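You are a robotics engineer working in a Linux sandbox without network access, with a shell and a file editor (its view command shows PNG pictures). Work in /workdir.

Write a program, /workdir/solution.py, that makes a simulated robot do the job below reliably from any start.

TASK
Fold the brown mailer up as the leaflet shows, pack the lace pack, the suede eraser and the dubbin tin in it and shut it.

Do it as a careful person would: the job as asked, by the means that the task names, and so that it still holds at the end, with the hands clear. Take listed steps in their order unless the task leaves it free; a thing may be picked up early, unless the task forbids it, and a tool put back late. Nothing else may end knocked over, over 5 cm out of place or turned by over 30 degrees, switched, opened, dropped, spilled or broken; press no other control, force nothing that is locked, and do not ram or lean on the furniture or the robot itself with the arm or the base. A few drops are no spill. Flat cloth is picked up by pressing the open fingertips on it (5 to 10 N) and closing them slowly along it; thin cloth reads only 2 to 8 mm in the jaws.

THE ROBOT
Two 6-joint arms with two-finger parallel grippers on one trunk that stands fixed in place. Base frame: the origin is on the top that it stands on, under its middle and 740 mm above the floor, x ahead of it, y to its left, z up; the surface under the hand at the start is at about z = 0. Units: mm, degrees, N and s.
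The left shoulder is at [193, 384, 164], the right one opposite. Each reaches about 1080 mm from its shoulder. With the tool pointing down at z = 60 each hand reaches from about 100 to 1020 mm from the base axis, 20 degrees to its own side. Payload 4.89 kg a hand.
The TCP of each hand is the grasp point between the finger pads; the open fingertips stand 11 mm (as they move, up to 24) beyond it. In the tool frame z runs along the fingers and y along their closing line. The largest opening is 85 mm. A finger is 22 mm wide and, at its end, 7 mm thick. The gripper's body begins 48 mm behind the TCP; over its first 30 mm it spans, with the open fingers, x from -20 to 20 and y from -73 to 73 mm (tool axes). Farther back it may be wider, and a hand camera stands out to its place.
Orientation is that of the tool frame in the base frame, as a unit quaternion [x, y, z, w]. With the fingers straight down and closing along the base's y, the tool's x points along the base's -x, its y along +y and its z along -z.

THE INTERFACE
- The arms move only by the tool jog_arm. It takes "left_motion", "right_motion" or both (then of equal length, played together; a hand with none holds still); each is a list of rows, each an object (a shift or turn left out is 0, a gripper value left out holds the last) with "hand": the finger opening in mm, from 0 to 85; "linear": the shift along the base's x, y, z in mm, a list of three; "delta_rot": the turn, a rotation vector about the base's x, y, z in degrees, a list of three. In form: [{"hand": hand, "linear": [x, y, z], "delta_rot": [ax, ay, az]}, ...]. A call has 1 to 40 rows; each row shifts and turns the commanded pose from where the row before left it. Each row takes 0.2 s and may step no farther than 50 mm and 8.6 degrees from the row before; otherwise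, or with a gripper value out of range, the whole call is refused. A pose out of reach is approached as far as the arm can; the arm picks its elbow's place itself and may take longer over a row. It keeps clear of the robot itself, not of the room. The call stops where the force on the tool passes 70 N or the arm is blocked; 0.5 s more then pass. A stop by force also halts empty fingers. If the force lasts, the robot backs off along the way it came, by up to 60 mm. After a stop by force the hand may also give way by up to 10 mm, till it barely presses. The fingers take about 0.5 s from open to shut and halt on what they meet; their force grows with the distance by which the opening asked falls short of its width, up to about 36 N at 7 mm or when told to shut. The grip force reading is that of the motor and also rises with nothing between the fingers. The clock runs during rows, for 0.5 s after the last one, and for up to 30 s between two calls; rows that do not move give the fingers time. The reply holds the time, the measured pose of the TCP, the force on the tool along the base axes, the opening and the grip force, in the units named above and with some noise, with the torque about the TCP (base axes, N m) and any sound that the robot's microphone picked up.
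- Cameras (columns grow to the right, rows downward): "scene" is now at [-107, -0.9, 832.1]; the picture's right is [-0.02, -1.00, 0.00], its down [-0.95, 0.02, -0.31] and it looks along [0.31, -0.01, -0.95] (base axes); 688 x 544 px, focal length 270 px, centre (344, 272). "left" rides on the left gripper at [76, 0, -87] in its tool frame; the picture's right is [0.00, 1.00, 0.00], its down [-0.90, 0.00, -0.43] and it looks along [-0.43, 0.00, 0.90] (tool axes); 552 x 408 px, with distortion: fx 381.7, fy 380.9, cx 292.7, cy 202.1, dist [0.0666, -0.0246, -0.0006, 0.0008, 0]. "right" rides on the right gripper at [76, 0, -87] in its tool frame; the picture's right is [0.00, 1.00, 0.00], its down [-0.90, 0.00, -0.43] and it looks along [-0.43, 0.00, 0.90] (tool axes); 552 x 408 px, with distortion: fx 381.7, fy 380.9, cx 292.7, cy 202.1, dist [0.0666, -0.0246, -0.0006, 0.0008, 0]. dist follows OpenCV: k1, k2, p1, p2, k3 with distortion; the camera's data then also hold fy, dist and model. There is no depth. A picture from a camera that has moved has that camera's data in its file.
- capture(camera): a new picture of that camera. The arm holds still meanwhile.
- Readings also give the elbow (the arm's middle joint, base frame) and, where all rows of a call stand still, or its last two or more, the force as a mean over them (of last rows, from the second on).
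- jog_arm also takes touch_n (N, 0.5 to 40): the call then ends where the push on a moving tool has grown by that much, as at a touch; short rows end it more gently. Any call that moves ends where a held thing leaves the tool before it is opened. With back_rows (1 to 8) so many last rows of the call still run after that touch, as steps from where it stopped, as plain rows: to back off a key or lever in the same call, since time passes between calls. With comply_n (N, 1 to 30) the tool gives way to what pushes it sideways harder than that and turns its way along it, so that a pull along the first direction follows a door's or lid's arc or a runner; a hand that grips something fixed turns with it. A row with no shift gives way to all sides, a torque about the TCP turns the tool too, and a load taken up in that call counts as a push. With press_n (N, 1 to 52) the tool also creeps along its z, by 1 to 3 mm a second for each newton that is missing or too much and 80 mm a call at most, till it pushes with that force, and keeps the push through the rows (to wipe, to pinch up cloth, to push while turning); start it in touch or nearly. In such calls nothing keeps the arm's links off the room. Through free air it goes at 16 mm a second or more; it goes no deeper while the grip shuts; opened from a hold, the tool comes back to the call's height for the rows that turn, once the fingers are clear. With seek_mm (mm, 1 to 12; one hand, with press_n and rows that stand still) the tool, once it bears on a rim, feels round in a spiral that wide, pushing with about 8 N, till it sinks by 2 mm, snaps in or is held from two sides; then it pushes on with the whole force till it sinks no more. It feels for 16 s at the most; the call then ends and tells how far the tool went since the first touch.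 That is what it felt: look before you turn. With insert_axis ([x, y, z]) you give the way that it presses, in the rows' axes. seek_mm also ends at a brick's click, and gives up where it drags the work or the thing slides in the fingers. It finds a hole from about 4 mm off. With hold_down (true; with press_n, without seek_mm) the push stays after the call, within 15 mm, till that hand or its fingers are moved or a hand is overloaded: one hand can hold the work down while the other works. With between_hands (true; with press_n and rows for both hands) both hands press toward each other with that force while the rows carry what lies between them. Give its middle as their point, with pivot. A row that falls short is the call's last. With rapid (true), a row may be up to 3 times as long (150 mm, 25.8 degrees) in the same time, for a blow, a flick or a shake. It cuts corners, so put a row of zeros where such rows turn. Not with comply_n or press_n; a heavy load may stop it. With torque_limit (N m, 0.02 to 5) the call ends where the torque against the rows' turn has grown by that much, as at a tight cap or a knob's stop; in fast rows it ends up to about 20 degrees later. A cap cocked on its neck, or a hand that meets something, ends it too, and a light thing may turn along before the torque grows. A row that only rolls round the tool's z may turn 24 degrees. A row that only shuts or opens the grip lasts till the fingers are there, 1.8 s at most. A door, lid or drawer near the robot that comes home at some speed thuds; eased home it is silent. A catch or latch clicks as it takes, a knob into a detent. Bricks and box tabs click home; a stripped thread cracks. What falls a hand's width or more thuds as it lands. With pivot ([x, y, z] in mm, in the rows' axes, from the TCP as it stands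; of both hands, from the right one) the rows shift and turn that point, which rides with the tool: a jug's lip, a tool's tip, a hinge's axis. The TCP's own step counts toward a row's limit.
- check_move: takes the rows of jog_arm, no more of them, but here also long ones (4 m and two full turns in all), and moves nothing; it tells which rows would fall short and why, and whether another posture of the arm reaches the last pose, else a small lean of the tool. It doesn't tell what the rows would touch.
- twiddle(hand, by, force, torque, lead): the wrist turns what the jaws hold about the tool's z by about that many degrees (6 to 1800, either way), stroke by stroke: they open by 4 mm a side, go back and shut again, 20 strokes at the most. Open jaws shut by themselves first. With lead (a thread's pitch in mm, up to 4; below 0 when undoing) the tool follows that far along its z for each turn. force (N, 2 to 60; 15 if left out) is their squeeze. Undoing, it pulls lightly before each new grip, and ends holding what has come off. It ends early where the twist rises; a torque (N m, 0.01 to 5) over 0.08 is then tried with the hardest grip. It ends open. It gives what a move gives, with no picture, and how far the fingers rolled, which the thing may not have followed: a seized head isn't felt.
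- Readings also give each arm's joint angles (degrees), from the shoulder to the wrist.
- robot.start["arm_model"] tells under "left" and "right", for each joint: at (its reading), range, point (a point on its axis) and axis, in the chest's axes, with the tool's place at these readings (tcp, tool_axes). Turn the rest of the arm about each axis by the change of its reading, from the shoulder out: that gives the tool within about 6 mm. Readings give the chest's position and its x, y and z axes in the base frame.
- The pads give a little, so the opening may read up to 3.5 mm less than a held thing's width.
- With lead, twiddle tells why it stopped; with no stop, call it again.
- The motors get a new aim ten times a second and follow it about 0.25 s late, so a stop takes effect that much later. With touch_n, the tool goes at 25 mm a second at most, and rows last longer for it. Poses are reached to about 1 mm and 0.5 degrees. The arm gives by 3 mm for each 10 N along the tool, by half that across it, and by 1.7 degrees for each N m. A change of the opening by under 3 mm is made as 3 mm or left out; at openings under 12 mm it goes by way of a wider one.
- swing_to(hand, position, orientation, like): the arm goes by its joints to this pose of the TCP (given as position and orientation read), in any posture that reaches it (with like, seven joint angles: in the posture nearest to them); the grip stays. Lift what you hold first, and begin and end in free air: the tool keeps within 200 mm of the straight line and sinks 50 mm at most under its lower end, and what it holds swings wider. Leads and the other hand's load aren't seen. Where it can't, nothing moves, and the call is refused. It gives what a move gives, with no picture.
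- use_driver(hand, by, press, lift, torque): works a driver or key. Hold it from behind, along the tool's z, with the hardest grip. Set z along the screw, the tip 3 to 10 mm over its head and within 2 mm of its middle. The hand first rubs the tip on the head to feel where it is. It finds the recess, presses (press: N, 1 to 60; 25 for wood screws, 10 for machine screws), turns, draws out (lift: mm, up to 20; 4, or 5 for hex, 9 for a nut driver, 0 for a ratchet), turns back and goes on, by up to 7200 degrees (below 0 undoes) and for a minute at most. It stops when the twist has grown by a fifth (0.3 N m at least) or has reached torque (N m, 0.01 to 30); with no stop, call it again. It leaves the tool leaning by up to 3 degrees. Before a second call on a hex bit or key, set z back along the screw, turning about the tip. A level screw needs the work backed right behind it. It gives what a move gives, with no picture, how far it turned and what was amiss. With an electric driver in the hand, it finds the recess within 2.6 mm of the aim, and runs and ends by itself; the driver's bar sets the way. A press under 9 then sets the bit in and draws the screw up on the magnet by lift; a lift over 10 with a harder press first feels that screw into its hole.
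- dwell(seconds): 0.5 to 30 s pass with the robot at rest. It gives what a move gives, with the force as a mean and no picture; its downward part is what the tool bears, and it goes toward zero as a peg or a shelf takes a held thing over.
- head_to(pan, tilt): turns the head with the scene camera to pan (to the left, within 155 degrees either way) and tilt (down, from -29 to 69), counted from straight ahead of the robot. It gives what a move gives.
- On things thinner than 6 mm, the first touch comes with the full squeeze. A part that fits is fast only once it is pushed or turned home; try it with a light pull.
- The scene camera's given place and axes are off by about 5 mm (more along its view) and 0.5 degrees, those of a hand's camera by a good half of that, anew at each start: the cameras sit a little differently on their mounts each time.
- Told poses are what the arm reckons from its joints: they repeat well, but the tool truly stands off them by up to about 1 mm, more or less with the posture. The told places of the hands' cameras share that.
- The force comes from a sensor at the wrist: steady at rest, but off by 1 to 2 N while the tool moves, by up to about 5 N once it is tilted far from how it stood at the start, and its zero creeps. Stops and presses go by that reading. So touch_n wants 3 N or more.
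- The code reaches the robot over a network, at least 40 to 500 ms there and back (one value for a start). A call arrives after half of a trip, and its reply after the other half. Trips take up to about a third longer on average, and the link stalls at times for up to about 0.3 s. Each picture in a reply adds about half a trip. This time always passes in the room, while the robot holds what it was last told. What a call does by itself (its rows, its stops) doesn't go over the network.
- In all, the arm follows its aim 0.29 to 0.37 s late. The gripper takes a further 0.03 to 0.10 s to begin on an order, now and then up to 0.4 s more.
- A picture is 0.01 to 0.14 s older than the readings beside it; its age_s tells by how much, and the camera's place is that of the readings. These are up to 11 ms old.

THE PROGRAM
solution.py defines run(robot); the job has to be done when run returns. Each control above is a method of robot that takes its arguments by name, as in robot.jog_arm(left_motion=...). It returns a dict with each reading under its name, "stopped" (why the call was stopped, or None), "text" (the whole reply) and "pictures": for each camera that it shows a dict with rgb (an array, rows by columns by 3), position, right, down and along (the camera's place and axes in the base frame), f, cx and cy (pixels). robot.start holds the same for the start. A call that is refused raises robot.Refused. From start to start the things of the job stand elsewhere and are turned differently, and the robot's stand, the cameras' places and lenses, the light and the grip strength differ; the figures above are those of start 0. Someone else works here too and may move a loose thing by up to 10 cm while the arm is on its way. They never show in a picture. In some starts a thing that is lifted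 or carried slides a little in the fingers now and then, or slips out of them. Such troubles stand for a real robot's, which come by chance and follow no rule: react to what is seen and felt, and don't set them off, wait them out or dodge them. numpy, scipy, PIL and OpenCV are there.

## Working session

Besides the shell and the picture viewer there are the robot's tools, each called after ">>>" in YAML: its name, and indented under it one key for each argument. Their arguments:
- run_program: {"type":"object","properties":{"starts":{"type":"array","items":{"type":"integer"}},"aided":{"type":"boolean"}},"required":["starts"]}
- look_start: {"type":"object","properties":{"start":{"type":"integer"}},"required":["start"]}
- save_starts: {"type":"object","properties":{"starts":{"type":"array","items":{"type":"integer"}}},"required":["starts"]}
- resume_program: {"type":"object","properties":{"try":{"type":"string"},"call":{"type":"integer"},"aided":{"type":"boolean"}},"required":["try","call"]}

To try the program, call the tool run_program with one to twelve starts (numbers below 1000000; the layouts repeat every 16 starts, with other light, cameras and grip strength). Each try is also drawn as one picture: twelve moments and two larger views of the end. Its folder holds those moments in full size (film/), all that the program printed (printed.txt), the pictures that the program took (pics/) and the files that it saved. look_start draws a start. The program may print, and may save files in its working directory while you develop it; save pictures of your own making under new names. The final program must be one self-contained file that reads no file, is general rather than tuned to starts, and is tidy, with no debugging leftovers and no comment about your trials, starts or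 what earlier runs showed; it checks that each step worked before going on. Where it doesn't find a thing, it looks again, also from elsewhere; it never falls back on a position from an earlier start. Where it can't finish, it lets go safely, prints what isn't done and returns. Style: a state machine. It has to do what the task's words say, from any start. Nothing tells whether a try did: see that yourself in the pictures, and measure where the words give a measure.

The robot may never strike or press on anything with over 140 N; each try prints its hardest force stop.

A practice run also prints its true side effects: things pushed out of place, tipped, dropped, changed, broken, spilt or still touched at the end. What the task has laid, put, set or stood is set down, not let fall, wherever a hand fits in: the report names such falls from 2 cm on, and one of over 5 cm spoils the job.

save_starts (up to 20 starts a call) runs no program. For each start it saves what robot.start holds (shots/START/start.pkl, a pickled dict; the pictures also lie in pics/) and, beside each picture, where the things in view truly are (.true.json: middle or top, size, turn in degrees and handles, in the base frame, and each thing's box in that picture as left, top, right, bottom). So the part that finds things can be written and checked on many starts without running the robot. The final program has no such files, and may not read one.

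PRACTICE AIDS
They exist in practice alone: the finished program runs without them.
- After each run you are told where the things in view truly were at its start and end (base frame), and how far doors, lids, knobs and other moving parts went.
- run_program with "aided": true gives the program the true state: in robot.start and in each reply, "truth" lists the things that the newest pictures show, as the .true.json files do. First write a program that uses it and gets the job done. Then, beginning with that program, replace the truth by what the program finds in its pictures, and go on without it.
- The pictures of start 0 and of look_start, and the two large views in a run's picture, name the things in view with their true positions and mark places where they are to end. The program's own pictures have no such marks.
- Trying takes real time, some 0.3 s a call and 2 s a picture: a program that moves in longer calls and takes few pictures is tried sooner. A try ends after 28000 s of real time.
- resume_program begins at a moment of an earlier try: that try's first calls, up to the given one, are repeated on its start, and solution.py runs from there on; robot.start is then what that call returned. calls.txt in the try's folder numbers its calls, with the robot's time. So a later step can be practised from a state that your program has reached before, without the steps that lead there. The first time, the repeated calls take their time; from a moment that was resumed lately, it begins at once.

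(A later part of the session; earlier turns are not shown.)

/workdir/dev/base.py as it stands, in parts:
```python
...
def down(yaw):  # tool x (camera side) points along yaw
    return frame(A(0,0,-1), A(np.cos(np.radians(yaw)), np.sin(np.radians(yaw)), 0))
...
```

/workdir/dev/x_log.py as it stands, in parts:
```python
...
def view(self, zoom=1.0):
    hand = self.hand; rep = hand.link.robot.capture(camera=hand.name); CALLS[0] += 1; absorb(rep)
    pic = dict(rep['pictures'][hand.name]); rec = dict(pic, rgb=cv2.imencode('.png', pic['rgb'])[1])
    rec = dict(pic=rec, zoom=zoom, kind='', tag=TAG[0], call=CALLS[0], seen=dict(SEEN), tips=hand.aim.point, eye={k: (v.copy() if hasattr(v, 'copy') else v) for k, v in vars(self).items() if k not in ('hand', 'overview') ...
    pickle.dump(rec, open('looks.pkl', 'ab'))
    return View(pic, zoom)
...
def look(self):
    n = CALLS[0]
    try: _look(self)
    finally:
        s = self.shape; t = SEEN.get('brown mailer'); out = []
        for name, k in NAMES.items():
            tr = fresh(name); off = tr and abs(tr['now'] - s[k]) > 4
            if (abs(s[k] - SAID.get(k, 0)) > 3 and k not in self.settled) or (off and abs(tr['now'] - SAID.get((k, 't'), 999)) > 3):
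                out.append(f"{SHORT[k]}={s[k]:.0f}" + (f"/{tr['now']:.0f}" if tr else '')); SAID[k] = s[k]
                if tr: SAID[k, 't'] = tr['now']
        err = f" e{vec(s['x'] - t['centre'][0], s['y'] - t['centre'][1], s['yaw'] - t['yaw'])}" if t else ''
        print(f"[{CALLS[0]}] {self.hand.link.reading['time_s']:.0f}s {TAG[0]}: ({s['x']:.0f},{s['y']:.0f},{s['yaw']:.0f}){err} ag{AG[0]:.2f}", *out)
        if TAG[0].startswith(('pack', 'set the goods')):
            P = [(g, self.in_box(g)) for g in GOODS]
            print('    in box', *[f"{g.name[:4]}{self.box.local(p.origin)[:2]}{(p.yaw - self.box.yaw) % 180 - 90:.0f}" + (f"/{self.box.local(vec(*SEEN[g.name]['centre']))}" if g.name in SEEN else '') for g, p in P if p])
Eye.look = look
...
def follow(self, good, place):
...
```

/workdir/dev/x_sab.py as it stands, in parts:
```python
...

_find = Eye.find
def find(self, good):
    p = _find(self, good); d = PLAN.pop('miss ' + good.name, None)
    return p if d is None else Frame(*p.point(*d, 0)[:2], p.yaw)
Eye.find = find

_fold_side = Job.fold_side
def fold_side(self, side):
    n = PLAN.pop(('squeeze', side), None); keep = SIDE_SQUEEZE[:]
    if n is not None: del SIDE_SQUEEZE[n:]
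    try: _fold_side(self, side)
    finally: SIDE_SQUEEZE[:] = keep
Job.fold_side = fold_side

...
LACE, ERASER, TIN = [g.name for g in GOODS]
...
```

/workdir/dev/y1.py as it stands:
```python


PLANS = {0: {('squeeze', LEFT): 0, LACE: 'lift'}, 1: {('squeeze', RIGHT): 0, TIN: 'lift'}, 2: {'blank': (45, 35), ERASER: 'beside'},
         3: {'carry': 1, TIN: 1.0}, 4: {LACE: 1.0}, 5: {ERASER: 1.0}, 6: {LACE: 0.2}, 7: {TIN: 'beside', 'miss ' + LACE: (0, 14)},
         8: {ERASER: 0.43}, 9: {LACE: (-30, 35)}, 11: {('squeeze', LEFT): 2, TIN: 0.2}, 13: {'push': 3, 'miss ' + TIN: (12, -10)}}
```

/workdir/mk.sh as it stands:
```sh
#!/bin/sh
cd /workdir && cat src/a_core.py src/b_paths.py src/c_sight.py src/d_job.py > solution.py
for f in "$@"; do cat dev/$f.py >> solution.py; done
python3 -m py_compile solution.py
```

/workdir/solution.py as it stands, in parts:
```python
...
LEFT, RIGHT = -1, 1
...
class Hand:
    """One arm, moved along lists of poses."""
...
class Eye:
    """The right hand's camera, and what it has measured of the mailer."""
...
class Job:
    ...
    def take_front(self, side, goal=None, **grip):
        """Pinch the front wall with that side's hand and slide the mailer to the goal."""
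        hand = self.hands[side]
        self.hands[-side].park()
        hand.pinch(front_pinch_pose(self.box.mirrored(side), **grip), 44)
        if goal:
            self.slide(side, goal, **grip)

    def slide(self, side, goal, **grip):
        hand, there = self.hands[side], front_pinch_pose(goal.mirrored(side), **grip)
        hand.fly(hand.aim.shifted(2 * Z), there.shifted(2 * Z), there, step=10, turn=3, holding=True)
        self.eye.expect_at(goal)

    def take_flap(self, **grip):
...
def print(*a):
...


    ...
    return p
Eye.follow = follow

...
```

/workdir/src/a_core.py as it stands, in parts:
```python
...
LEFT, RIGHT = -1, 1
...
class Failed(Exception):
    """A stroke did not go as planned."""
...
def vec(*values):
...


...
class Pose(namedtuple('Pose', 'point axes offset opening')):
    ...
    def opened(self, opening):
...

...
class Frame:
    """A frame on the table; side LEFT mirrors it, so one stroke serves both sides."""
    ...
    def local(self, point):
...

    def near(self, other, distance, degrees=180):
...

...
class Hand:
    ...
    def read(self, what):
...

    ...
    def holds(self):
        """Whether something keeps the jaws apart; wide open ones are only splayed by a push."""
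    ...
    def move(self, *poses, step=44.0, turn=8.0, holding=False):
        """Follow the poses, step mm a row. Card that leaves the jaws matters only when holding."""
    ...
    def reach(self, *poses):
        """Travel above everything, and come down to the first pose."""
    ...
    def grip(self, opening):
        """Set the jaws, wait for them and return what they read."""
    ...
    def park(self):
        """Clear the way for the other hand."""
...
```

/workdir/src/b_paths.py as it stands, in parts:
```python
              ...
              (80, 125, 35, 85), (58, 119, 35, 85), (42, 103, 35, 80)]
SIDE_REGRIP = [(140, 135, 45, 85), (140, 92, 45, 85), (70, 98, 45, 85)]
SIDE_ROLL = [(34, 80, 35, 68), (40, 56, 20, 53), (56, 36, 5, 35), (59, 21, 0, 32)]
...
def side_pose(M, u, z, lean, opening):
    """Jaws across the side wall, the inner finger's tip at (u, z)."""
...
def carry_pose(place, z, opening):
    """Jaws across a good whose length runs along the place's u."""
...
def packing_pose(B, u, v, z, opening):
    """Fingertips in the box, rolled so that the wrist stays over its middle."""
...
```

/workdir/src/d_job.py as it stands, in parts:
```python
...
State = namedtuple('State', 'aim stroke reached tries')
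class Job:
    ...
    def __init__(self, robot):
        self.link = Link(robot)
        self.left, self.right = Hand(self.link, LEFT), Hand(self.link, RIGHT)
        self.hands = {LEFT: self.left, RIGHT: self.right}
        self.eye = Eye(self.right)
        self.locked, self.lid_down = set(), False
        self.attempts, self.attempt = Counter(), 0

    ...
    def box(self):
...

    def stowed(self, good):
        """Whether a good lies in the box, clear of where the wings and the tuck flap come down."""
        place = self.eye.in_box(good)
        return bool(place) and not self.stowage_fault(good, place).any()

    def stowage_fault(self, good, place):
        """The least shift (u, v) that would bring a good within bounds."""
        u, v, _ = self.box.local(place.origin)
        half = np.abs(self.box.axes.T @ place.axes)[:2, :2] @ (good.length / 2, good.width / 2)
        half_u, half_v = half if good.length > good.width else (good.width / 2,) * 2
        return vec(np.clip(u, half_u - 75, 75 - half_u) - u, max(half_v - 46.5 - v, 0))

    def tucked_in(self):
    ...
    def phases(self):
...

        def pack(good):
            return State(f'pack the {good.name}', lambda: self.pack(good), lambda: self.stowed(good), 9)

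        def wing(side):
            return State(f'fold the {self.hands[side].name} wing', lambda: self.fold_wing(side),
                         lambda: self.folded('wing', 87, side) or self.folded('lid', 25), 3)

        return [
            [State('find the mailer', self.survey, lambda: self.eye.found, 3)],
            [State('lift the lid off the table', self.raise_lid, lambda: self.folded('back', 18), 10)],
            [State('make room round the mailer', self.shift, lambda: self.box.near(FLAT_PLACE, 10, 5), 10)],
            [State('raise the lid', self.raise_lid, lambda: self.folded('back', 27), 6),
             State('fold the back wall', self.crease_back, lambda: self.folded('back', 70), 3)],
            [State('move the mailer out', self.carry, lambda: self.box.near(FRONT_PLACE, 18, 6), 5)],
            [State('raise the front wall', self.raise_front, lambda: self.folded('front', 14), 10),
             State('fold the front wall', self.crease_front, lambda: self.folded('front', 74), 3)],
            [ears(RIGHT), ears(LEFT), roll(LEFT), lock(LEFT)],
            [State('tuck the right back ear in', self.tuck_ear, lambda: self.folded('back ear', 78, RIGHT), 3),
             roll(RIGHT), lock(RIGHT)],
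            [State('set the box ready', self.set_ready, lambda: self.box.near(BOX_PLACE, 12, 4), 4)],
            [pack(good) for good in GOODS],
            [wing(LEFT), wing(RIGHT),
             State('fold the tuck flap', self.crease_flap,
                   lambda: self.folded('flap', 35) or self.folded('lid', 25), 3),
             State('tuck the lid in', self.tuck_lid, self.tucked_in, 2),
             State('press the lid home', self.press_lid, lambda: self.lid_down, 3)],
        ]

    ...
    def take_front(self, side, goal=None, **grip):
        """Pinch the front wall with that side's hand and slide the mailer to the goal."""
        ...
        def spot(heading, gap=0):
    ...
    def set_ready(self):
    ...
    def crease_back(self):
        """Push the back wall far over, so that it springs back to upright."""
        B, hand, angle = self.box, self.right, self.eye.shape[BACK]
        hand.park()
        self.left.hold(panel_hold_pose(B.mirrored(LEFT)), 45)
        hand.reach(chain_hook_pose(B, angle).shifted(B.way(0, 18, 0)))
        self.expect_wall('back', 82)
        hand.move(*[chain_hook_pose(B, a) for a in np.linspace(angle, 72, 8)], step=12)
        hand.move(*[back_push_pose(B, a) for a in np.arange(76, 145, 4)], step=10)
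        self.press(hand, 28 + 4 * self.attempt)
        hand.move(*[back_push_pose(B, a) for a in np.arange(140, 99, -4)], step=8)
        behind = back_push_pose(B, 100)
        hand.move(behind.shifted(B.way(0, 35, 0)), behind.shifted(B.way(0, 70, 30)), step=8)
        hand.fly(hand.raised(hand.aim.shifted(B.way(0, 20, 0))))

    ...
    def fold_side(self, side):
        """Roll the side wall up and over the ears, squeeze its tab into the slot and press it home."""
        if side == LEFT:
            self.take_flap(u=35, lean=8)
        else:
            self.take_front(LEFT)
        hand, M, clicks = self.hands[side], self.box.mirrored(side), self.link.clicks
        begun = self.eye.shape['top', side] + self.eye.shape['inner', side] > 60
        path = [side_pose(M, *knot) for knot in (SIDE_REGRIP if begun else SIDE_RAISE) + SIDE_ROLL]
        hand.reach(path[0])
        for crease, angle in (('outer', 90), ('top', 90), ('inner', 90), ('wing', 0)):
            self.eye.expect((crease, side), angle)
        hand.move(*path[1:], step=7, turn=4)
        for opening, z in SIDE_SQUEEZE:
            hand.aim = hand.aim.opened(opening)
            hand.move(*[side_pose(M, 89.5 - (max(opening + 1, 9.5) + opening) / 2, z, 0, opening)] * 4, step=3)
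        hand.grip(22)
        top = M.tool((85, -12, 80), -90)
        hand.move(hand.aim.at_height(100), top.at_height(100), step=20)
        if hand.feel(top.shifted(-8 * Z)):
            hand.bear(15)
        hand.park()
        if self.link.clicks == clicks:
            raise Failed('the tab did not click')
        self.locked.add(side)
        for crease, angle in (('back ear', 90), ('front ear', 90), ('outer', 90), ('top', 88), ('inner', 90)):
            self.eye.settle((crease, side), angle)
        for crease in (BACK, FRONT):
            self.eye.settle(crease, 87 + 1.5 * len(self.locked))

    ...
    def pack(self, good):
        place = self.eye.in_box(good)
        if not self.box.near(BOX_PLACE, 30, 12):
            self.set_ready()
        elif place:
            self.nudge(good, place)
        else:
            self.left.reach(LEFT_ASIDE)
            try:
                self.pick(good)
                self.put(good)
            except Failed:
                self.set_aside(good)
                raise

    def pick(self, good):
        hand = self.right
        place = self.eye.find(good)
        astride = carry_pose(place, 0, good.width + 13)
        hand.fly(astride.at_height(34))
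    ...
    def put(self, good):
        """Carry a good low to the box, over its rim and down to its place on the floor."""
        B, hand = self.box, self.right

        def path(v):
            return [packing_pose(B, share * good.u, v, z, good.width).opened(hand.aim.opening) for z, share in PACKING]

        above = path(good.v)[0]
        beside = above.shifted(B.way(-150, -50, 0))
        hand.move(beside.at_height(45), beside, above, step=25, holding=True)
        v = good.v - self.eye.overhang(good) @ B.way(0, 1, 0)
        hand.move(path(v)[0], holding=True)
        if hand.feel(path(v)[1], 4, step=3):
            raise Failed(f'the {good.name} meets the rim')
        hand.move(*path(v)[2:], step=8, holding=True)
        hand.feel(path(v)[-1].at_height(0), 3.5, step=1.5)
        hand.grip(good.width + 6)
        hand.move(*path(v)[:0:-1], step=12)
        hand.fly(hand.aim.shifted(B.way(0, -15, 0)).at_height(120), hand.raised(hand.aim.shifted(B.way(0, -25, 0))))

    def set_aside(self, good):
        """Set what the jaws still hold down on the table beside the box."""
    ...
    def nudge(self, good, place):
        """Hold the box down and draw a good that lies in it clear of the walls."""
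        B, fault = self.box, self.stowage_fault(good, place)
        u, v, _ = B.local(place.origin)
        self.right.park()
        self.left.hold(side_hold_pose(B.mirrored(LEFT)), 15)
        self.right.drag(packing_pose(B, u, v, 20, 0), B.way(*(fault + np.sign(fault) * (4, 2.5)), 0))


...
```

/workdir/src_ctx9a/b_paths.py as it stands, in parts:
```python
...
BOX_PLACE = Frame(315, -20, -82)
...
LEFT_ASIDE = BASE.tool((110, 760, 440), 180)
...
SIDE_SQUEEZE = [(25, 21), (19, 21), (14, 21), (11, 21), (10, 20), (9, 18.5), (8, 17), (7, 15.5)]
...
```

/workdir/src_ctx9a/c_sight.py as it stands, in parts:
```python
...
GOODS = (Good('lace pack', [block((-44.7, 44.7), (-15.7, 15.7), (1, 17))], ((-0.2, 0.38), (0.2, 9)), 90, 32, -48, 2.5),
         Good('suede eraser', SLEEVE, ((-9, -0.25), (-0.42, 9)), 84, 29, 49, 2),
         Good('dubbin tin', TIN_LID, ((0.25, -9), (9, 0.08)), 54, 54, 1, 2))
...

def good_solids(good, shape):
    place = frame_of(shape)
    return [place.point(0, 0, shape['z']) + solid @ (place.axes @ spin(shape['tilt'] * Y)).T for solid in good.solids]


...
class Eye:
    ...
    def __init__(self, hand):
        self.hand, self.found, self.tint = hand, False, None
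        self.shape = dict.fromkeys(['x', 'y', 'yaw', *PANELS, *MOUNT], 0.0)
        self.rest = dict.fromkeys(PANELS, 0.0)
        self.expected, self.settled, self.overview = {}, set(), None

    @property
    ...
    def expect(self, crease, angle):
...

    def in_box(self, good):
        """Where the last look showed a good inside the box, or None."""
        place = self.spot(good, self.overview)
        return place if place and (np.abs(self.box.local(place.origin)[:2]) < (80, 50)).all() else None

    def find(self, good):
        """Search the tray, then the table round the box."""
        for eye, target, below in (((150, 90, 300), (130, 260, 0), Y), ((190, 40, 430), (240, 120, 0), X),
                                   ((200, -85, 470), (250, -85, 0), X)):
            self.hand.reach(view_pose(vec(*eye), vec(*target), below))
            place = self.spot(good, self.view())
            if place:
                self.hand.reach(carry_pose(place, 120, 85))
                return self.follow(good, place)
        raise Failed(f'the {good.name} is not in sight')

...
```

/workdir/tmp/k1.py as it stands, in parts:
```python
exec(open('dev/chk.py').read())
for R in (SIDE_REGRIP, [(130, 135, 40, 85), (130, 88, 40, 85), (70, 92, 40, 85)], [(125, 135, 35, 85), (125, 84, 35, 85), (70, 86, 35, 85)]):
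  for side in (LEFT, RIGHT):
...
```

```bash
cd /workdir && cat > dev/ed.py <<'EOF'
def sub(path, old, new):
    s = open(path).read()
    assert s.count(old) == 1, (path, old, s.count(old))
    open(path, 'w').write(s.replace(old, new))
A,B,C,D = ['/workdir/src/%s.py' % n for n in ('a_core','b_paths','c_sight','d_job')]
EOF
python3 - <<'EOF'
exec(open('/workdir/dev/ed.py').read())
sub(B, "[(140, 135, 45, 85), (140, 92, 45, 85), (70, 98, 45, 85)]", "[(130, 135, 40, 85), (130, 88, 40, 85), (70, 92, 40, 85)]")
# lock
sub(D, """        begun = self.eye.shape['top', side] + self.eye.shape['inner', side] > 60
""", """        begun = side in self.doubled or self.eye.shape['top', side] + self.eye.shape['inner', side] > 60
""")
sub(D, """        for crease, angle in (('outer', 90), ('top', 90), ('inner', 90), ('wing', 0)):
            self.eye.expect((crease, side), angle)
        hand.move(*path[1:], step=7, turn=4)
        for opening, z in SIDE_SQUEEZE:
            hand.aim = hand.aim.opened(opening)
            hand.move(*[side_pose(M, 89.5 - (max(opening + 1, 9.5) + opening) / 2, z, 0, opening)] * 4, step=3)
        hand.grip(22)
""", """        for crease, angle in (('outer', 48), ('top', 55), ('inner', 52), ('wing', 0)):
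            self.eye.expect((crease, side), angle)
        hand.move(*path[1:], step=7, turn=4)
        if hand.read('opening') > 45:
            raise Failed('the wall is stuck between the jaws')
        for opening, z in SIDE_SQUEEZE:
            hand.aim = hand.aim.opened(opening)
            hand.move(*[side_pose(M, 89.5 - (max(opening + 1, 9.5) + opening) / 2, z, 0, opening)] * 4, step=3)
        if hand.read('opening') > 8.3:
            self.doubled.add(side)
        hand.grip(22)
""")
sub(D, """        hand.park()
        if self.link.clicks == clicks:
            raise Failed('the tab did not click')
        self.locked.add(side)
""", """        if self.link.clicks > clicks:
            self.note_locked(side)
        hand.park()

    def note_locked(self, side):
        self.locked.add(side)
""")
sub(D, '''and press it home."""
        if side == LEFT:''', '''and press it home.

        A wall whose tab does not click springs back half way, and is gathered from there."""
        if side == LEFT:''')
sub(D, "self.locked, self.lid_down = set(), False", "self.doubled, self.locked, self.lid_down = set(), set(), False")
# packing
sub(C, "        self.expected, self.settled, self.overview = {}, set(), None\n", "        self.expected, self.settled, self.contents, self.overview = {}, set(), {}, None\n")
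sub(C, '''    def in_box(self, good):
        """Where the last look showed a good inside the box, or None."""
        place = self.spot(good, self.overview)
        return place if place and (np.abs(self.box.local(place.origin)[:2]) < (80, 50)).all() else None
''', '''    def sight(self, good, view):
        """Spot a good that lies somewhere, and note whether that is in the box."""
        place = self.spot(good, view)
        if place:
            u, v, _ = self.box.local(place.origin)
            self.contents[good.name] = Frame(u, v, place.yaw - self.box.yaw) if abs(u) < 80 and abs(v) < 50 else None
        return place

    def in_box(self, good):
        """A good's place in the box's frame, or None. One that is hidden is where it was last seen or put."""
        self.sight(good, self.overview)
        return self.contents.get(good.name)
''')
sub(C, """            place = self.spot(good, self.view())
            if place:
                self.hand.reach(carry_pose(place, 120, 85))
                return self.follow(good, place)
""", """            place = self.sight(good, self.view())
            if place:
                return place
""")
sub(D, '''    def stowed(self, good):
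        """Whether a good lies in the box, clear of where the wings and the tuck flap come down."""
        place = self.eye.in_box(good)
        return bool(place) and not self.stowage_fault(good, place).any()

    def stowage_fault(self, good, place):
        """The least shift (u, v) that would bring a good within bounds."""
        u, v, _ = self.box.local(place.origin)
        half = np.abs(self.box.axes.T @ place.axes)[:2, :2] @ (good.length / 2, good.width / 2)
        half_u, half_v = half if good.length > good.width else (good.width / 2,) * 2
        return vec(np.clip(u, half_u - 75, 75 - half_u) - u, max(half_v - 46.5 - v, 0))
''', '''    def stowed(self, good):
        place = self.eye.in_box(good)
        return bool(place) and not stowage_fault(good, place).any()
''')
sub(C, '''def good_solids(good, shape):''', '''def stowage_fault(good, place):
    """The least shift (u, v) that brings a good in the box clear of where the wings and the tuck flap come down."""
    half = np.abs(place.axes[:2, :2]) @ (good.length / 2, good.width / 2)
    half_u, half_v = half if good.length > good.width else (good.width / 2,) * 2
    return vec(np.clip(place.x, half_u - 75, 75 - half_u) - place.x, max(half_v - 46.5 - place.y, 0))


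def good_solids(good, shape):''')
sub(D, '''        return [
            [State('find the mailer\'''', '''        ready = State('set the box ready', self.set_ready, lambda: self.box.near(BOX_PLACE, 12, 4), 7)
        return [
            [State('find the mailer\'''')
sub(D, '''            [State('set the box ready', self.set_ready, lambda: self.box.near(BOX_PLACE, 12, 4), 4)],
            [pack(good) for good in GOODS],
''', '''            [ready],
            [*map(pack, GOODS), ready],
''')
sub(D, '''        if not self.box.near(BOX_PLACE, 30, 12):
            self.set_ready()
        elif place:
            self.nudge(good, place)
        else:
            self.left.reach(LEFT_ASIDE)
            try:
                self.pick(good)
                self.put(good)
            except Failed:
                self.set_aside(good)
                raise

    def pick(self, good):
        hand = self.right
        place = self.eye.find(good)
        astride''', '''        if not any(self.box.near(station, 30, 12) for station in (BOX_PLACE, AWAY_PLACE)):
            self.set_ready()
        elif place:
            self.nudge(good, place)
        else:
            self.fetch(good)

    def fetch(self, good):
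        """Bring a good to the box; where it lies too near the box to be grasped, draw the box away first."""
        self.left.reach(LEFT_ASIDE)
        place = self.eye.find(good)
        if place.near(self.box, 160) and not self.box.near(AWAY_PLACE, 30):
            self.take_front(LEFT, AWAY_PLACE)
            return
        try:
            self.pick(good, place)
            self.put(good)
        except Failed:
            self.set_aside(good)
            raise

    def pick(self, good, seen):
        hand = self.right
        hand.reach(carry_pose(seen, 120, 85))
        place = self.eye.follow(good, seen)
        astride''')
sub(D, '''        hand.grip(good.width + 6)
''', '''        if not hand.holds():
            raise Failed(f'the {good.name} has slipped out')
        hand.grip(good.width + 6)
        self.eye.contents[good.name] = Frame(good.u, good.v, 90)
''')
sub(D, '''        B, fault = self.box, self.stowage_fault(good, place)
        u, v, _ = B.local(place.origin)
''', '''        B, fault = self.box, stowage_fault(good, place)
''')
sub(D, "packing_pose(B, u, v, 20, 0)", "packing_pose(B, place.x, place.y, 20, 0)")
sub('/workdir/dev/x_log.py', """{self.box.local(p.origin)[:2]}{(p.yaw - self.box.yaw) % 180 - 90:.0f}""", """{p.origin[:2]}{p.yaw % 180 - 90:.0f}""")
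EOF
sed -n '/# -- packing/,$p' src/d_job.py
```

```text
    # -- packing

    def pack(self, good):
        place = self.eye.in_box(good)
        if not any(self.box.near(station, 30, 12) for station in (BOX_PLACE, AWAY_PLACE)):
            self.set_ready()
        elif place:
            self.nudge(good, place)
        else:
            self.fetch(good)

    def fetch(self, good):
        """Bring a good to the box; where it lies too near the box to be grasped, draw the box away first."""
        self.left.reach(LEFT_ASIDE)
        place = self.eye.find(good)
        if place.near(self.box, 160) and not self.box.near(AWAY_PLACE, 30):
            self.take_front(LEFT, AWAY_PLACE)
            return
        try:
            self.pick(good, place)
            self.put(good)
        except Failed:
            self.set_aside(good)
            raise

    def pick(self, good, seen):
        hand = self.right
        hand.reach(carry_pose(seen, 120, 85))
        place = self.eye.follow(good, seen)
        astride = carry_pose(place, 0, good.width + 13)
        hand.fly(astride.at_height(34))
        calm = hand.read('torque')
        hand.feel(astride.at_height(-2), 4, missed='there is nothing under the fingers')
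        if hand.aim.point[2] > 11:
            hand.move(hand.aim.shifted(-2 * Z))
            self.draw_clear(good, place, np.sign((calm - hand.read('torque')) @ place.way(1, 0, 0)))
            raise Failed(f'there is no room for the fingers beside the {good.name}')
        hand.move(carry_pose(place, hand.aim.point[2] + 3.5, good.width).opened(astride.opening))
        if abs(hand.grip(good.width - 8) - good.width) > 5:
            hand.grip(astride.opening)
            raise Failed(f'the {good.name} is not between the jaws')
        hand.move(hand.aim.at_height(45), step=12, holding=True)

    def draw_clear(self, good, place, side):
        """Slide a good toward its free side, unless the finger met it because it has been moved."""
        self.right.move(self.right.aim.at_height(60))
        if self.eye.follow(good, place).near(place, 5):
            self.right.drag(carry_pose(place, 21, 0), place.way(0, 14 * side, 0))

    def put(self, good):
        """Carry a good low to the box, over its rim and down to its place on the floor."""
        B, hand = self.box, self.right

        def path(v):
            return [packing_pose(B, share * good.u, v, z, good.width).opened(hand.aim.opening) for z, share in PACKING]

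        above = path(good.v)[0]
        beside = above.shifted(B.way(-150, -50, 0))
        hand.move(beside.at_height(45), beside, above, step=25, holding=True)
        v = good.v - self.eye.overhang(good) @ B.way(0, 1, 0)
        hand.move(path(v)[0], holding=True)
        if hand.feel(path(v)[1], 4, step=3):
            raise Failed(f'the {good.name} meets the rim')
        hand.move(*path(v)[2:], step=8, holding=True)
        hand.feel(path(v)[-1].at_height(0), 3.5, step=1.5)
        if not hand.holds():
            raise Failed(f'the {good.name} has slipped out')
        hand.grip(good.width + 6)
        self.eye.contents[good.name] = Frame(good.u, good.v, 90)
        hand.move(*path(v)[:0:-1], step=12)
        hand.fly(hand.aim.shifted(B.way(0, -15, 0)).at_height(120), hand.raised(hand.aim.shifted(B.way(0, -25, 0))))

    def set_aside(self, good):
        """Set what the jaws still hold down on the table beside the box."""
        hand = self.right
        if hand.holds():
            spare = carry_pose(SPARE_PLACE, 100, good.width).opened(hand.aim.opening)
            hand.move(hand.aim.at_height(100), spare, spare.at_height(35), step=20)
            hand.feel(spare.at_height(-2), 3.5, step=1.5)
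            hand.grip(good.width + 14)

    def nudge(self, good, place):
        """Hold the box down and draw a good that lies in it clear of the walls."""
        B, fault = self.box, stowage_fault(good, place)
        self.right.park()
        self.left.hold(side_hold_pose(B.mirrored(LEFT)), 15)
        self.right.drag(packing_pose(B, place.x, place.y, 20, 0), B.way(*(fault + np.sign(fault) * (4, 2.5)), 0))


def run(robot):
    job = Job(robot)
    phases = job.phases()
    try:
        while phases:
            waiting = [state for state in phases[0] if not state.reached()]
            if waiting:
                job.work(waiting[0])
            else:
                phases.pop(0)
    except Failed as failure:
        print(f'Stopping: {failure}.')
        print('Not done: ' + ', '.join(state.aim for phase in [waiting] + phases[1:] for state in phase) + '.')
    try:
        job.clear()
        job.right.park()
    except Failed as failure:
        print(f'Could not clear the hands: {failure}.')
```

```bash
cd /workdir && python3 - <<'EOF'
exec(open('/workdir/dev/ed.py').read())
sub(D, "place.near(self.box, 160)", "place.near(self.box, 150)")
S='/workdir/dev/x_sab.py'
sub(S, """_find = Eye.find
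def find(self, good):
    p = _find(self, good); d""", """_follow2 = Eye.follow
def follow(self, good, place):
    p = _follow2(self, good, place); d""")
sub(S, "Eye.find = find", "Eye.follow = follow")
sub(S, """    if n is not None: del SIDE_SQUEEZE[n:]
    try: _fold_side(self, side)
    finally: SIDE_SQUEEZE[:] = keep
""", """    hand = self.hands[side]
    if n == 'fast': SIDE_SQUEEZE[:] = [(25, 27), (7, 27)]
    elif isinstance(n, tuple):
        def mv(*poses, **k):
            if k.get('turn') != 4: return Hand.move(hand, *poses, **k)
            Hand.move(hand, *poses[:n[0]], **k); raise Failed('SABOTAGE, stroke cut')
        hand.move = mv
    elif n is not None: del SIDE_SQUEEZE[n:]
    try: _fold_side(self, side)
    finally: SIDE_SQUEEZE[:] = keep; vars(hand).pop('move', None); print('    doubled', self.doubled, 'locked', self.locked)
""")
open('/workdir/dev/y1.py','w').write('''

PLANS = {0: {('squeeze', LEFT): 3, LACE: 1.0}, 1: {('squeeze', RIGHT): 3, ERASER: 1.0}, 2: {('squeeze', LEFT): 3, LACE: 0.2},
         3: {('squeeze', LEFT): 'fast', ERASER: 0.43}, 4: {('squeeze', LEFT): 2, TIN: 0.43}, 5: {('squeeze', RIGHT): 'fast', LACE: 0.43},
         6: {('squeeze', LEFT): 4, TIN: 0.2}, 7: {('squeeze', LEFT): (8,), LACE: 0.7}, 12: {('squeeze', RIGHT): 2, ERASER: 0.65},
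         14: {TIN: 0.55}, 10: {('squeeze', LEFT): (4,), ERASER: 0.3}, 15: {('squeeze', RIGHT): (7,), LACE: 0.55}}
''')
EOF
./mk.sh x_log x_sab y1 && python3 -c "
import importlib.util,sys
s=importlib.util.spec_from_file_location('s','solution.py');m=importlib.util.module_from_spec(s);s.loader.exec_module(m);print('ok')"
```

```text
ok
```

>>> run_program:
  starts: [160,161,162,163,164,165,166,167,170,172,174,175]
  aided: true

```text
start 160: the program crashed; ended at 876 s after 345 calls; force stops 0; side effects: none; picture: runs/059_start160/film.png
truly, at the start (base frame, mm): brown mailer middle [152.0, -126.0, 2.0], turned -92.0 degrees; lace pack middle [188.0, 274.0, 12.0], turned -89.0 degrees; brown mailer inside top [156.0, -126.0, 3.0], turned -92.0 degrees; suede eraser middle [132.0, 271.0, 12.0], turned -84.0 degrees; dubbin tin middle [64.0, 267.0, 13.0], turned -87.0 degrees; mailer leaflet middle [542.0, -4.0, 133.0], turned -85.0 degrees; brown mailer left lid wing middle [332.0, -29.0, 2.0], turned to 0.0 degrees (shut 90.0, open 0.0); orange t-shirt middle [351.0, 300.0, 30.0], its own corners (two of the hem, then the upper outer ends) [[274.0, 321.0, 2.0], [340.0, 271.0, 4.0], [339.0, 214.0, 1.0], [296.0, 389.0, 1.0]], the middle of its top edge [450.0, 275.0, 9.0], 18% lying open; brown mailer tuck flap middle [412.0, -137.0, 2.0], turned to -0.0 degrees (shut 90.0, open 0.0); brown mailer lid middle [329.0, -133.0, 2.0], turned to -0.0 degrees (shut 90.0, open 0.0); brown mailer left back ear middle [244.0, -22.0, 2.0], turned to 0.0 degrees (shut 90.0, open 0.0); brown mailer back wall middle [241.0, -129.0, 2.0], turned to -0.0 degrees (shut 90.0, open 0.0); brown mailer left wall top middle [159.0, 41.0, 2.0], turned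 to 0.0 degrees (shut 90.0, open 0.0); brown mailer left inner wall middle [161.0, 81.0, 2.0], turned to 0.0 degrees (shut 90.0, open 0.0); brown mailer right lid wing middle [323.0, -238.0, 2.0], turned to 0.0 degrees (shut 90.0, open 0.0); brown mailer left outer wall middle [158.0, 0.0, 2.0], turned to -0.0 degrees (shut 90.0, open 0.0)
truly, at the end (base frame, mm): brown mailer middle [315.0, -20.0, 2.0], turned -82.0 degrees; lace pack middle [318.0, -19.0, 11.0], turned -172.0 degrees; brown mailer inside top [319.0, -19.0, 3.0], turned -82.0 degrees; suede eraser middle [132.0, 271.0, 12.0], turned -84.0 degrees; dubbin tin middle [64.0, 267.0, 13.0], turned -87.0 degrees; goods tray middle [120.0, 270.0, 6.0], turned -87.0 degrees; brown mailer left lid wing middle [352.0, 91.0, 125.0], turned to 0.1 degrees (shut 90.0, open 0.0); brown mailer tuck flap middle [367.0, -12.0, 210.0], turned to 1.2 degrees (shut 90.0, open 0.0); brown mailer front wall middle [264.0, -27.0, 39.0], turned to 90.0 degrees (shut 90.0, open 0.0); orange t-shirt middle [351.0, 300.0, 30.0], its own corners (two of the hem, then the upper outer ends) [[274.0, 321.0, 2.0], [340.0, 271.0, 4.0], [339.0, 214.0, 1.0], [296.0, 389.0, 1.0]], the middle of its top edge [450.0, 275.0, 9.0], 18% lying open; brown mailer right wall top middle [327.0, -104.0, 76.0], turned to 94.2 degrees (shut 90.0, open 0.0); brown mailer right inner wall middle [326.0, -100.0, 39.0], turned to 85.3 degrees (shut 90.0, open 0.0); brown mailer right outer wall middle [327.0, -107.0, 39.0], turned to 89.7 degrees (shut 90.0, open 0.0); mailer leaflet middle [542.0, -4.0, 133.0], turned -85.0 degrees
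truly, parts that move: brown mailer left lid wing turns from 90 (shut) to 0 (open) degrees: 0 at the start, 0 to 0.1 on the way, 0.1 at the end; brown mailer tuck flap turns from 90 (shut) to 0 (open) degrees: -0 at the start, -1 to 3 on the way, 1.2 at the end; brown mailer lid turns from 90 (shut) to 0 (open) degrees: -0 at the start, -0.4 to 9.5 on the way, 0.1 at the end; brown mailer left back ear turns from 90 (shut) to 0 (open) degrees: 0 at the start, -32.5 to 90 on the way, 89.4 at the end; brown mailer back wall turns from 90 (shut) to 0 (open) degrees: -0 at the start, -0 to 150.1 on the way, 89.5 at the end; brown mailer left wall top turns from 90 (shut) to 0 (open) degrees: 0 at the start, 0 to 93.1 on the way, 90.2 at the end; brown mailer left inner wall turns from 90 (shut) to 0 (open) degrees: 0 at the start, 0 to 110.1 on the way, 89.2 at the end; brown mailer right lid wing turns from 90 (shut) to 0 (open) degrees: 0 at the start, 0 to 0 on the way, -0 at the end
[0] ! layout 0 {('squeeze', -1): 3, 'lace pack': 1.0}
[338] Trying to pack the lace pack: SABOTAGE, dropped.
Traceback (most recent call last):
  File "solution.py", line 1459, in run
    PLAN.update(PLANS.get(k, {})); print('! layout', k, PLAN); _run(robot)
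                                                               ~~~~^^^^^^^
  File "solution.py", line 1281, in run
    job.work(waiting[0])
    ~~~~~~~~^^^^^^^^^^^^
  File "solution.py", line 1384, in work
    TAG[0] = state.aim; JOB[:] = [self]; _work(self, state)
                                         ~~~~~^^^^^^^^^^^^^
  File "solution.py", line 914, in work
    action()
    ~~~~~~^^
  File "solution.py", line 878, in <lambda>
    return State(f'pack the {good.name}', lambda: self.pack(good), lambda: self.stowed(good), 9)
                                                  ~~~~~~~~~^^^^^^
  File "solution.py", line 1194, in pack
    self.fetch(good)
    ~~~~~~~~~~^^^^^^
  File "solution.py", line 1199, in fetch
    place = self.eye.find(good)
  File "solution.py", line 794, in find
    place = self.sight(good, self.view())
                             ~~~~~~~~~^^
  File "solution.py", line 1331, in view
    pickle.dump(rec, open('looks.pkl', 'ab'))
    ~~~~~~~~~~~^^^^^^^^^^^^^^^^^^^^^^^^^^^^^^
_pickle.PicklingError: Can't pickle <class '<run_path>.Frame'>: import of module '<run_path>' failed

start 161: the program crashed; ended at 777 s after 322 calls; force stops 0; side effects: none; picture: runs/059_start161/film.png
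truly, at the start (base frame, mm): brown mailer middle [160.0, -94.0, 2.0], turned -93.0 degrees; lace pack middle [190.0, 260.0, 12.0], turned -84.0 degrees; brown mailer inside top [164.0, -95.0, 3.0], turned -93.0 degrees; suede eraser middle [135.0, 253.0, 12.0], turned -79.0 degrees; dubbin tin middle [67.0, 243.0, 13.0], turned -82.0 degrees; mailer leaflet middle [609.0, -25.0, 133.0], turned -91.0 degrees; brown mailer left lid wing middle [342.0, -1.0, 2.0], turned to 0.0 degrees (shut 90.0, open 0.0); brown mailer tuck flap middle [420.0, -110.0, 2.0], turned to -0.0 degrees (shut 90.0, open 0.0); brown mailer lid middle [337.0, -105.0, 2.0], turned to -0.0 degrees (shut 90.0, open 0.0); brown mailer left back ear middle [254.0, 8.0, 2.0], turned to 0.0 degrees (shut 90.0, open 0.0); orange t-shirt middle [351.0, 300.0, 30.0], its own corners (two of the hem, then the upper outer ends) [[274.0, 321.0, 2.0], [340.0, 271.0, 4.0], [339.0, 214.0, 1.0], [296.0, 389.0, 1.0]], the middle of its top edge [450.0, 275.0, 9.0], 18% lying open; door middle [664.0, 950.0, 259.0], turned to 0.0 degrees (shut 0.0, open 100.0); brown mailer back wall middle [249.0, -100.0, 2.0], turned to -0.0 degrees (shut 90.0, open 0.0); brown mailer right lid wing middle [329.0, -209.0, 2.0], turned to 0.0 degrees (shut 90.0, open 0.0); brown mailer left wall top middle [171.0, 72.0, 2.0], turned to 0.0 degrees (shut 90.0, open 0.0); brown mailer left inner wall middle [173.0, 112.0, 2.0], turned to 0.0 degrees (shut 90.0, open 0.0)
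truly, at the end (base frame, mm): brown mailer middle [316.0, -23.0, 2.0], turned -82.0 degrees; lace pack middle [312.0, 30.0, 11.0], turned -172.0 degrees; brown mailer inside top [320.0, -23.0, 3.0], turned -82.0 degrees; suede eraser middle [135.0, 253.0, 12.0], turned -79.0 degrees; dubbin tin middle [67.0, 243.0, 13.0], turned -82.0 degrees; brown mailer tuck flap middle [369.0, -16.0, 210.0], turned to 0.7 degrees (shut 90.0, open 0.0); brown mailer lid middle [368.0, -16.0, 127.0], turned to -0.2 degrees (shut 90.0, open 0.0); brown mailer left lid wing middle [353.0, 88.0, 125.0], turned to -0.0 degrees (shut 90.0, open 0.0); brown mailer right lid wing middle [383.0, -119.0, 125.0], turned to 0.0 degrees (shut 90.0, open 0.0); brown mailer left wall top middle [304.0, 61.0, 77.0], turned to 86.7 degrees (shut 90.0, open 0.0); brown mailer right wall top middle [328.0, -108.0, 76.0], turned to 94.3 degrees (shut 90.0, open 0.0); brown mailer back wall middle [367.0, -16.0, 39.0], turned to 89.4 degrees (shut 90.0, open 0.0); brown mailer front wall middle [265.0, -30.0, 39.0], turned to 90.0 degrees (shut 90.0, open 0.0); brown mailer left inner wall middle [304.0, 57.0, 40.0], turned to 92.8 degrees (shut 90.0, open 0.0); brown mailer right inner wall middle [327.0, -104.0, 39.0], turned to 85.2 degrees (shut 90.0, open 0.0); brown mailer left outer wall middle [303.0, 64.0, 39.0], turned to 89.6 degrees (shut 90.0, open 0.0)
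truly, parts that move: brown mailer left lid wing turns from 90 (shut) to 0 (open) degrees: 0 at the start, 0 to 0 on the way, -0 at the end; brown mailer tuck flap turns from 90 (shut) to 0 (open) degrees: -0 at the start, -0.4 to 4.7 on the way, 0.7 at the end; brown mailer lid turns from 90 (shut) to 0 (open) degrees: -0 at the start, -0.7 to 8.8 on the way, -0.2 at the end; brown mailer left back ear turns from 90 (shut) to 0 (open) degrees: 0 at the start, -30.5 to 90 on the way, 89.4 at the end; door turns from 0 (shut) to 100 (open) degrees: 0 at the start, 0 to 0 on the way, 0 at the end; brown mailer back wall turns from 90 (shut) to 0 (open) degrees: -0 at the start, -0 to 149.9 on the way, 89.4 at the end; brown mailer right lid wing turns from 90 (shut) to 0 (open) degrees: 0 at the start, 0 to 0 on the way, 0 at the end; brown mailer left wall top turns from 90 (shut) to 0 (open) degrees: 0 at the start, -0.1 to 87.9 on the way, 86.7 at the end
[0] ! layout 1 {('squeeze', 1): 3, 'suede eraser': 1.0}
Traceback (most recent call last):
  File "solution.py", line 1459, in run
    PLAN.update(PLANS.get(k, {})); print('! layout', k, PLAN); _run(robot)
                                                               ~~~~^^^^^^^
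  File "solution.py", line 1281, in run
    job.work(waiting[0])
    ~~~~~~~~^^^^^^^^^^^^
  File "solution.py", line 1384, in work
    TAG[0] = state.aim; JOB[:] = [self]; _work(self, state)
                                         ~~~~~^^^^^^^^^^^^^
  File "solution.py", line 919, in work
    self.eye.look()
    ~~~~~~~~~~~~~^^
  File "solution.py", line 1348, in look
    try: _look(self)
         ~~~~~^^^^^^
  File "solution.py", line 734, in look
    view = self.card_view(view_pose(eye, box.point(0, 25, 0), box.way(0, 1, 0)))
  File "solution.py", line 699, in card_view
    view = self.view()
  File "solution.py", line 1331, in view
    pickle.dump(rec, open('looks.pkl', 'ab'))
    ~~~~~~~~~~~^^^^^^^^^^^^^^^^^^^^^^^^^^^^^^
_pickle.PicklingError: Can't pickle <class '<run_path>.Frame'>: import of module '<run_path>' failed

start 162: the program ran to its end; ended at 807 s after 294 calls; force stops 0; side effects: none; picture: runs/059_start162/film.png
truly, at the start (base frame, mm): brown mailer middle [153.0, -85.0, 2.0], turned -69.0 degrees; lace pack middle [188.0, 237.0, 12.0], turned -96.0 degrees; brown mailer inside top [157.0, -83.0, 3.0], turned -69.0 degrees; suede eraser middle [132.0, 241.0, 12.0], turned -91.0 degrees; dubbin tin middle [65.0, 246.0, 13.0], turned -94.0 degrees; door lever middle [664.0, 661.0, 281.0], turned to -0.0 degrees (shut 0.0, open 40.0); mailer leaflet middle [582.0, -55.0, 133.0], turned -81.0 degrees; brown mailer tuck flap middle [396.0, 8.0, 2.0], turned to -0.0 degrees (shut 90.0, open 0.0); brown mailer lid middle [318.0, -22.0, 2.0], turned to -0.0 degrees (shut 90.0, open 0.0); brown mailer left lid wing middle [280.0, 75.0, 2.0], turned to 0.0 degrees (shut 90.0, open 0.0); brown mailer right lid wing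 middle [354.0, -120.0, 2.0], turned to 0.0 degrees (shut 90.0, open 0.0); orange t-shirt middle [351.0, 300.0, 30.0], its own corners (two of the hem, then the upper outer ends) [[274.0, 321.0, 2.0], [340.0, 271.0, 4.0], [339.0, 214.0, 1.0], [296.0, 389.0, 1.0]], the middle of its top edge [450.0, 275.0, 9.0], 18% lying open; brown mailer back wall middle [236.0, -53.0, 2.0], turned to -0.0 degrees (shut 90.0, open 0.0); brown mailer left back ear middle [197.0, 47.0, 2.0], turned to 0.0 degrees (shut 90.0, open 0.0); brown mailer right back ear middle [273.0, -154.0, 2.0], turned to 0.0 degrees (shut 90.0, open 0.0); brown mailer left outer wall middle [108.0, 33.0, 2.0], turned to -0.0 degrees (shut 90.0, open 0.0)
truly, at the end (base frame, mm): brown mailer middle [240.0, -91.0, 2.0], turned -93.0 degrees; lace pack middle [188.0, 239.0, 12.0], turned -96.0 degrees; brown mailer inside top [244.0, -91.0, 3.0], turned -93.0 degrees; suede eraser middle [132.0, 242.0, 12.0], turned -91.0 degrees; dubbin tin middle [65.0, 247.0, 13.0], turned -94.0 degrees; brown mailer right lid wing middle [299.0, -199.0, 125.0], turned to 0.0 degrees (shut 90.0, open 0.0); brown mailer tuck flap middle [312.0, -95.0, 209.0], turned to 0.7 degrees (shut 90.0, open 0.0); orange t-shirt middle [351.0, 300.0, 30.0], its own corners (two of the hem, then the upper outer ends) [[274.0, 321.0, 2.0], [340.0, 271.0, 4.0], [339.0, 214.0, 1.0], [296.0, 389.0, 1.0]], the middle of its top edge [450.0, 275.0, 9.0], 18% lying open; brown mailer left lid wing middle [309.0, 10.0, 125.0], turned to -1.1 degrees (shut 90.0, open 0.0); brown mailer lid middle [304.0, -94.0, 126.0], turned to 0.1 degrees (shut 90.0, open 0.0); brown mailer right back ear middle [270.0, -188.0, 39.0], turned to 63.3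 degrees (shut 90.0, open 0.0); yellow t-shirt middle [317.0, -507.0, 30.0], its own corners (two of the hem, then the upper outer ends) [[283.0, -579.0, 2.0], [343.0, -523.0, 4.0], [399.0, -533.0, 1.0], [220.0, -545.0, 1.0]], the middle of its top edge [359.0, -414.0, 9.0], 18% lying open; brown mailer left wall top middle [247.0, 46.0, 63.0], turned to 25.2 degrees (shut 90.0, open 0.0); brown mailer left inner wall middle [245.0, 16.0, 87.0], turned to 70.0 degrees (shut 90.0, open 0.0); brown mailer right inner wall middle [230.0, -298.0, 2.0], turned to -0.0 degrees (shut 90.0, open 0.0); brown mailer right wall top middle [232.0, -258.0, 2.0], turned to 0.0 degrees (shut 90.0, open 0.0)
truly, parts that move: door lever turns from 0 (shut) to 40 (open) degrees: -0 at the start, -0 to -0 on the way, -0 at the end; brown mailer tuck flap turns from 90 (shut) to 0 (open) degrees: -0 at the start, -1.2 to 7.2 on the way, 0.7 at the end; brown mailer lid turns from 90 (shut) to 0 (open) degrees: -0 at the start, -4.9 to 15.2 on the way, 0.1 at the end; brown mailer left lid wing turns from 90 (shut) to 0 (open) degrees: 0 at the start, -1.8 to 0 on the way, -1.1 at the end; brown mailer right lid wing turns from 90 (shut) to 0 (open) degrees: 0 at the start, 0 to 0 on the way, 0 at the end; brown mailer back wall turns from 90 (shut) to 0 (open) degrees: -0 at the start, -0 to 150.2 on the way, 84.3 at the end; brown mailer left back ear turns from 90 (shut) to 0 (open) degrees: 0 at the start, -33 to 133.1 on the way, 81.5 at the end; brown mailer right back ear turns from 90 (shut) to 0 (open) degrees: 0 at the start, -33 to 63.9 on the way, 63.3 at the end
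[0] ! layout 2 {('squeeze', -1): 3, 'lace pack': 0.2}
[215] Trying to lock the left wall: the wall is stuck between the jaws.
[283] Trying to lock the left wall: the wall is stuck between the jaws.
[293] Stopping: 5 tries to lock the left wall were not enough.
[293] Not done: lock the left wall, tuck the right back ear in, start the right wall, lock the right wall, set the box ready, pack the lace pack, pack the suede eraser, pack the dubbin tin, set the box ready, fold the left wing, fold the right wing, fold the tuck flap, tuck the lid in, press the lid home.

start 163: the program crashed; ended at 916 s after 325 calls; force stops 0; side effects: none; picture: runs/059_start163/film.png
truly, at the start (base frame, mm): brown mailer middle [162.0, -84.0, 2.0], turned -58.0 degrees; lace pack middle [153.0, 246.0, 12.0], turned -101.0 degrees; brown mailer inside top [165.0, -82.0, 3.0], turned -58.0 degrees; suede eraser middle [98.0, 255.0, 12.0], turned -96.0 degrees; dubbin tin middle [31.0, 265.0, 13.0], turned -99.0 degrees; mailer leaflet middle [558.0, -74.0, 133.0], turned -95.0 degrees; brown mailer tuck flap middle [383.0, 52.0, 2.0], turned to -0.0 degrees (shut 90.0, open 0.0); brown mailer lid middle [312.0, 8.0, 2.0], turned to -0.0 degrees (shut 90.0, open 0.0); brown mailer right lid wing middle [366.0, -81.0, 2.0], turned to 0.0 degrees (shut 90.0, open 0.0); brown mailer left lid wing middle [256.0, 97.0, 2.0], turned to 0.0 degrees (shut 90.0, open 0.0); orange t-shirt middle [351.0, 300.0, 30.0], its own corners (two of the hem, then the upper outer ends) [[274.0, 321.0, 2.0], [340.0, 271.0, 4.0], [339.0, 214.0, 1.0], [296.0, 389.0, 1.0]], the middle of its top edge [450.0, 275.0, 9.0], 18% lying open; brown mailer back wall middle [238.0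, -37.0, 2.0], turned to -0.0 degrees (shut 90.0, open 0.0); brown mailer right back ear middle [293.0, -130.0, 2.0], turned to 0.0 degrees (shut 90.0, open 0.0); brown mailer left back ear middle [180.0, 54.0, 2.0], turned to 0.0 degrees (shut 90.0, open 0.0); brown mailer right outer wall middle [228.0, -191.0, 2.0], turned to -0.0 degrees (shut 90.0, open 0.0); door middle [664.0, 950.0, 259.0], turned to 0.0 degrees (shut 0.0, open 100.0)
truly, at the end (base frame, mm): brown mailer middle [317.0, -20.0, 2.0], turned -82.0 degrees; lace pack middle [314.0, 33.0, 11.0], turned -172.0 degrees; brown mailer inside top [321.0, -19.0, 3.0], turned -82.0 degrees; suede eraser middle [98.0, 255.0, 12.0], turned -96.0 degrees; dubbin tin middle [31.0, 265.0, 13.0], turned -99.0 degrees; brown mailer tuck flap middle [369.0, -12.0, 210.0], turned to 1.2 degrees (shut 90.0, open 0.0); brown mailer lid middle [369.0, -12.0, 127.0], turned to -0.1 degrees (shut 90.0, open 0.0); brown mailer left lid wing middle [354.0, 91.0, 125.0], turned to -0.1 degrees (shut 90.0, open 0.0); brown mailer right lid wing middle [384.0, -116.0, 125.0], turned to -0.0 degrees (shut 90.0, open 0.0); brown mailer left wall top middle [305.0, 65.0, 76.0], turned to 91.7 degrees (shut 90.0, open 0.0); brown mailer right wall top middle [329.0, -104.0, 76.0], turned to 94.4 degrees (shut 90.0, open 0.0); brown mailer back wall middle [368.0, -12.0, 39.0], turned to 89.5 degrees (shut 90.0, open 0.0); brown mailer front wall middle [266.0, -27.0, 39.0], turned to 90.3 degrees (shut 90.0, open 0.0); brown mailer left inner wall middle [305.0, 61.0, 40.0], turned to 87.8 degrees (shut 90.0, open 0.0); brown mailer right inner wall middle [328.0, -100.0, 39.0], turned to 85.0 degrees (shut 90.0, open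 0.0); brown mailer left outer wall middle [304.0, 68.0, 39.0], turned to 89.6 degrees (shut 90.0, open 0.0)
truly, parts that move: brown mailer tuck flap turns from 90 (shut) to 0 (open) degrees: -0 at the start, -0.6 to 3.2 on the way, 1.2 at the end; brown mailer lid turns from 90 (shut) to 0 (open) degrees: -0 at the start, -1.2 to 10 on the way, -0.1 at the end; brown mailer right lid wing turns from 90 (shut) to 0 (open) degrees: 0 at the start, -0.1 to 0 on the way, -0 at the end; brown mailer left lid wing turns from 90 (shut) to 0 (open) degrees: 0 at the start, -0.1 to 0 on the way, -0.1 at the end; brown mailer back wall turns from 90 (shut) to 0 (open) degrees: -0 at the start, -0 to 150.6 on the way, 89.5 at the end; brown mailer right back ear turns from 90 (shut) to 0 (open) degrees: 0 at the start, -35.8 to 161.9 on the way, 89.5 at the end; brown mailer left back ear turns from 90 (shut) to 0 (open) degrees: 0 at the start, -35.8 to 90 on the way, 89.5 at the end; brown mailer right outer wall turns from 90 (shut) to 0 (open) degrees: -0 at the start, -0 to 90.3 on the way, 89.7 at the end
[0] ! layout 3 {('squeeze', -1): 'fast', 'suede eraser': 0.43}
Traceback (most recent call last):
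  File "solution.py", line 1459, in run
    PLAN.update(PLANS.get(k, {})); print('! layout', k, PLAN); _run(robot)
                                                               ~~~~^^^^^^^
  File "solution.py", line 1281, in run
    job.work(waiting[0])
    ~~~~~~~~^^^^^^^^^^^^
  File "solution.py", line 1384, in work
    TAG[0] = state.aim; JOB[:] = [self]; _work(self, state)
                                         ~~~~~^^^^^^^^^^^^^
  File "solution.py", line 919, in work
    self.eye.look()
    ~~~~~~~~~~~~~^^
  File "solution.py", line 1348, in look
    try: _look(self)
         ~~~~~^^^^^^
  File "solution.py", line 734, in look
    view = self.card_view(view_pose(eye, box.point(0, 25, 0), box.way(0, 1, 0)))
  File "solution.py", line 699, in card_view
    view = self.view()
  File "solution.py", line 1331, in view
    pickle.dump(rec, open('looks.pkl', 'ab'))
    ~~~~~~~~~~~^^^^^^^^^^^^^^^^^^^^^^^^^^^^^^
_pickle.PicklingError: Can't pickle <class '<run_path>.Frame'>: import of module '<run_path>' failed

start 164: the program crashed; ended at 924 s after 375 calls; force stops 0; side effects: none; picture: runs/059_start164/film.png
truly, at the start (base frame, mm): brown mailer middle [137.0, -126.0, 2.0], turned -79.0 degrees; lace pack middle [193.0, 256.0, 12.0], turned -91.0 degrees; brown mailer inside top [141.0, -126.0, 3.0], turned -79.0 degrees; suede eraser middle [137.0, 255.0, 12.0], turned -86.0 degrees; dubbin tin middle [69.0, 255.0, 13.0], turned -89.0 degrees; door lever middle [664.0, 661.0, 281.0], turned to -0.0 degrees (shut 0.0, open 40.0); mailer leaflet middle [600.0, -42.0, 133.0], turned -95.0 degrees; brown mailer tuck flap middle [392.0, -76.0, 2.0], turned to -0.0 degrees (shut 90.0, open 0.0); orange t-shirt middle [351.0, 300.0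, 30.0], its own corners (two of the hem, then the upper outer ends) [[274.0, 321.0, 2.0], [340.0, 271.0, 4.0], [339.0, 214.0, 1.0], [296.0, 389.0, 1.0]], the middle of its top edge [450.0, 275.0, 9.0], 18% lying open; brown mailer left lid wing middle [289.0, 10.0, 2.0], turned to 0.0 degrees (shut 90.0, open 0.0); brown mailer lid middle [310.0, -92.0, 2.0], turned to -0.0 degrees (shut 90.0, open 0.0); brown mailer right lid wing middle [329.0, -195.0, 2.0], turned to 0.0 degrees (shut 90.0, open 0.0); brown mailer left back ear middle [202.0, -4.0, 2.0], turned to 0.0 degrees (shut 90.0, open 0.0); brown mailer back wall middle [224.0, -109.0, 2.0], turned to -0.0 degrees (shut 90.0, open 0.0)
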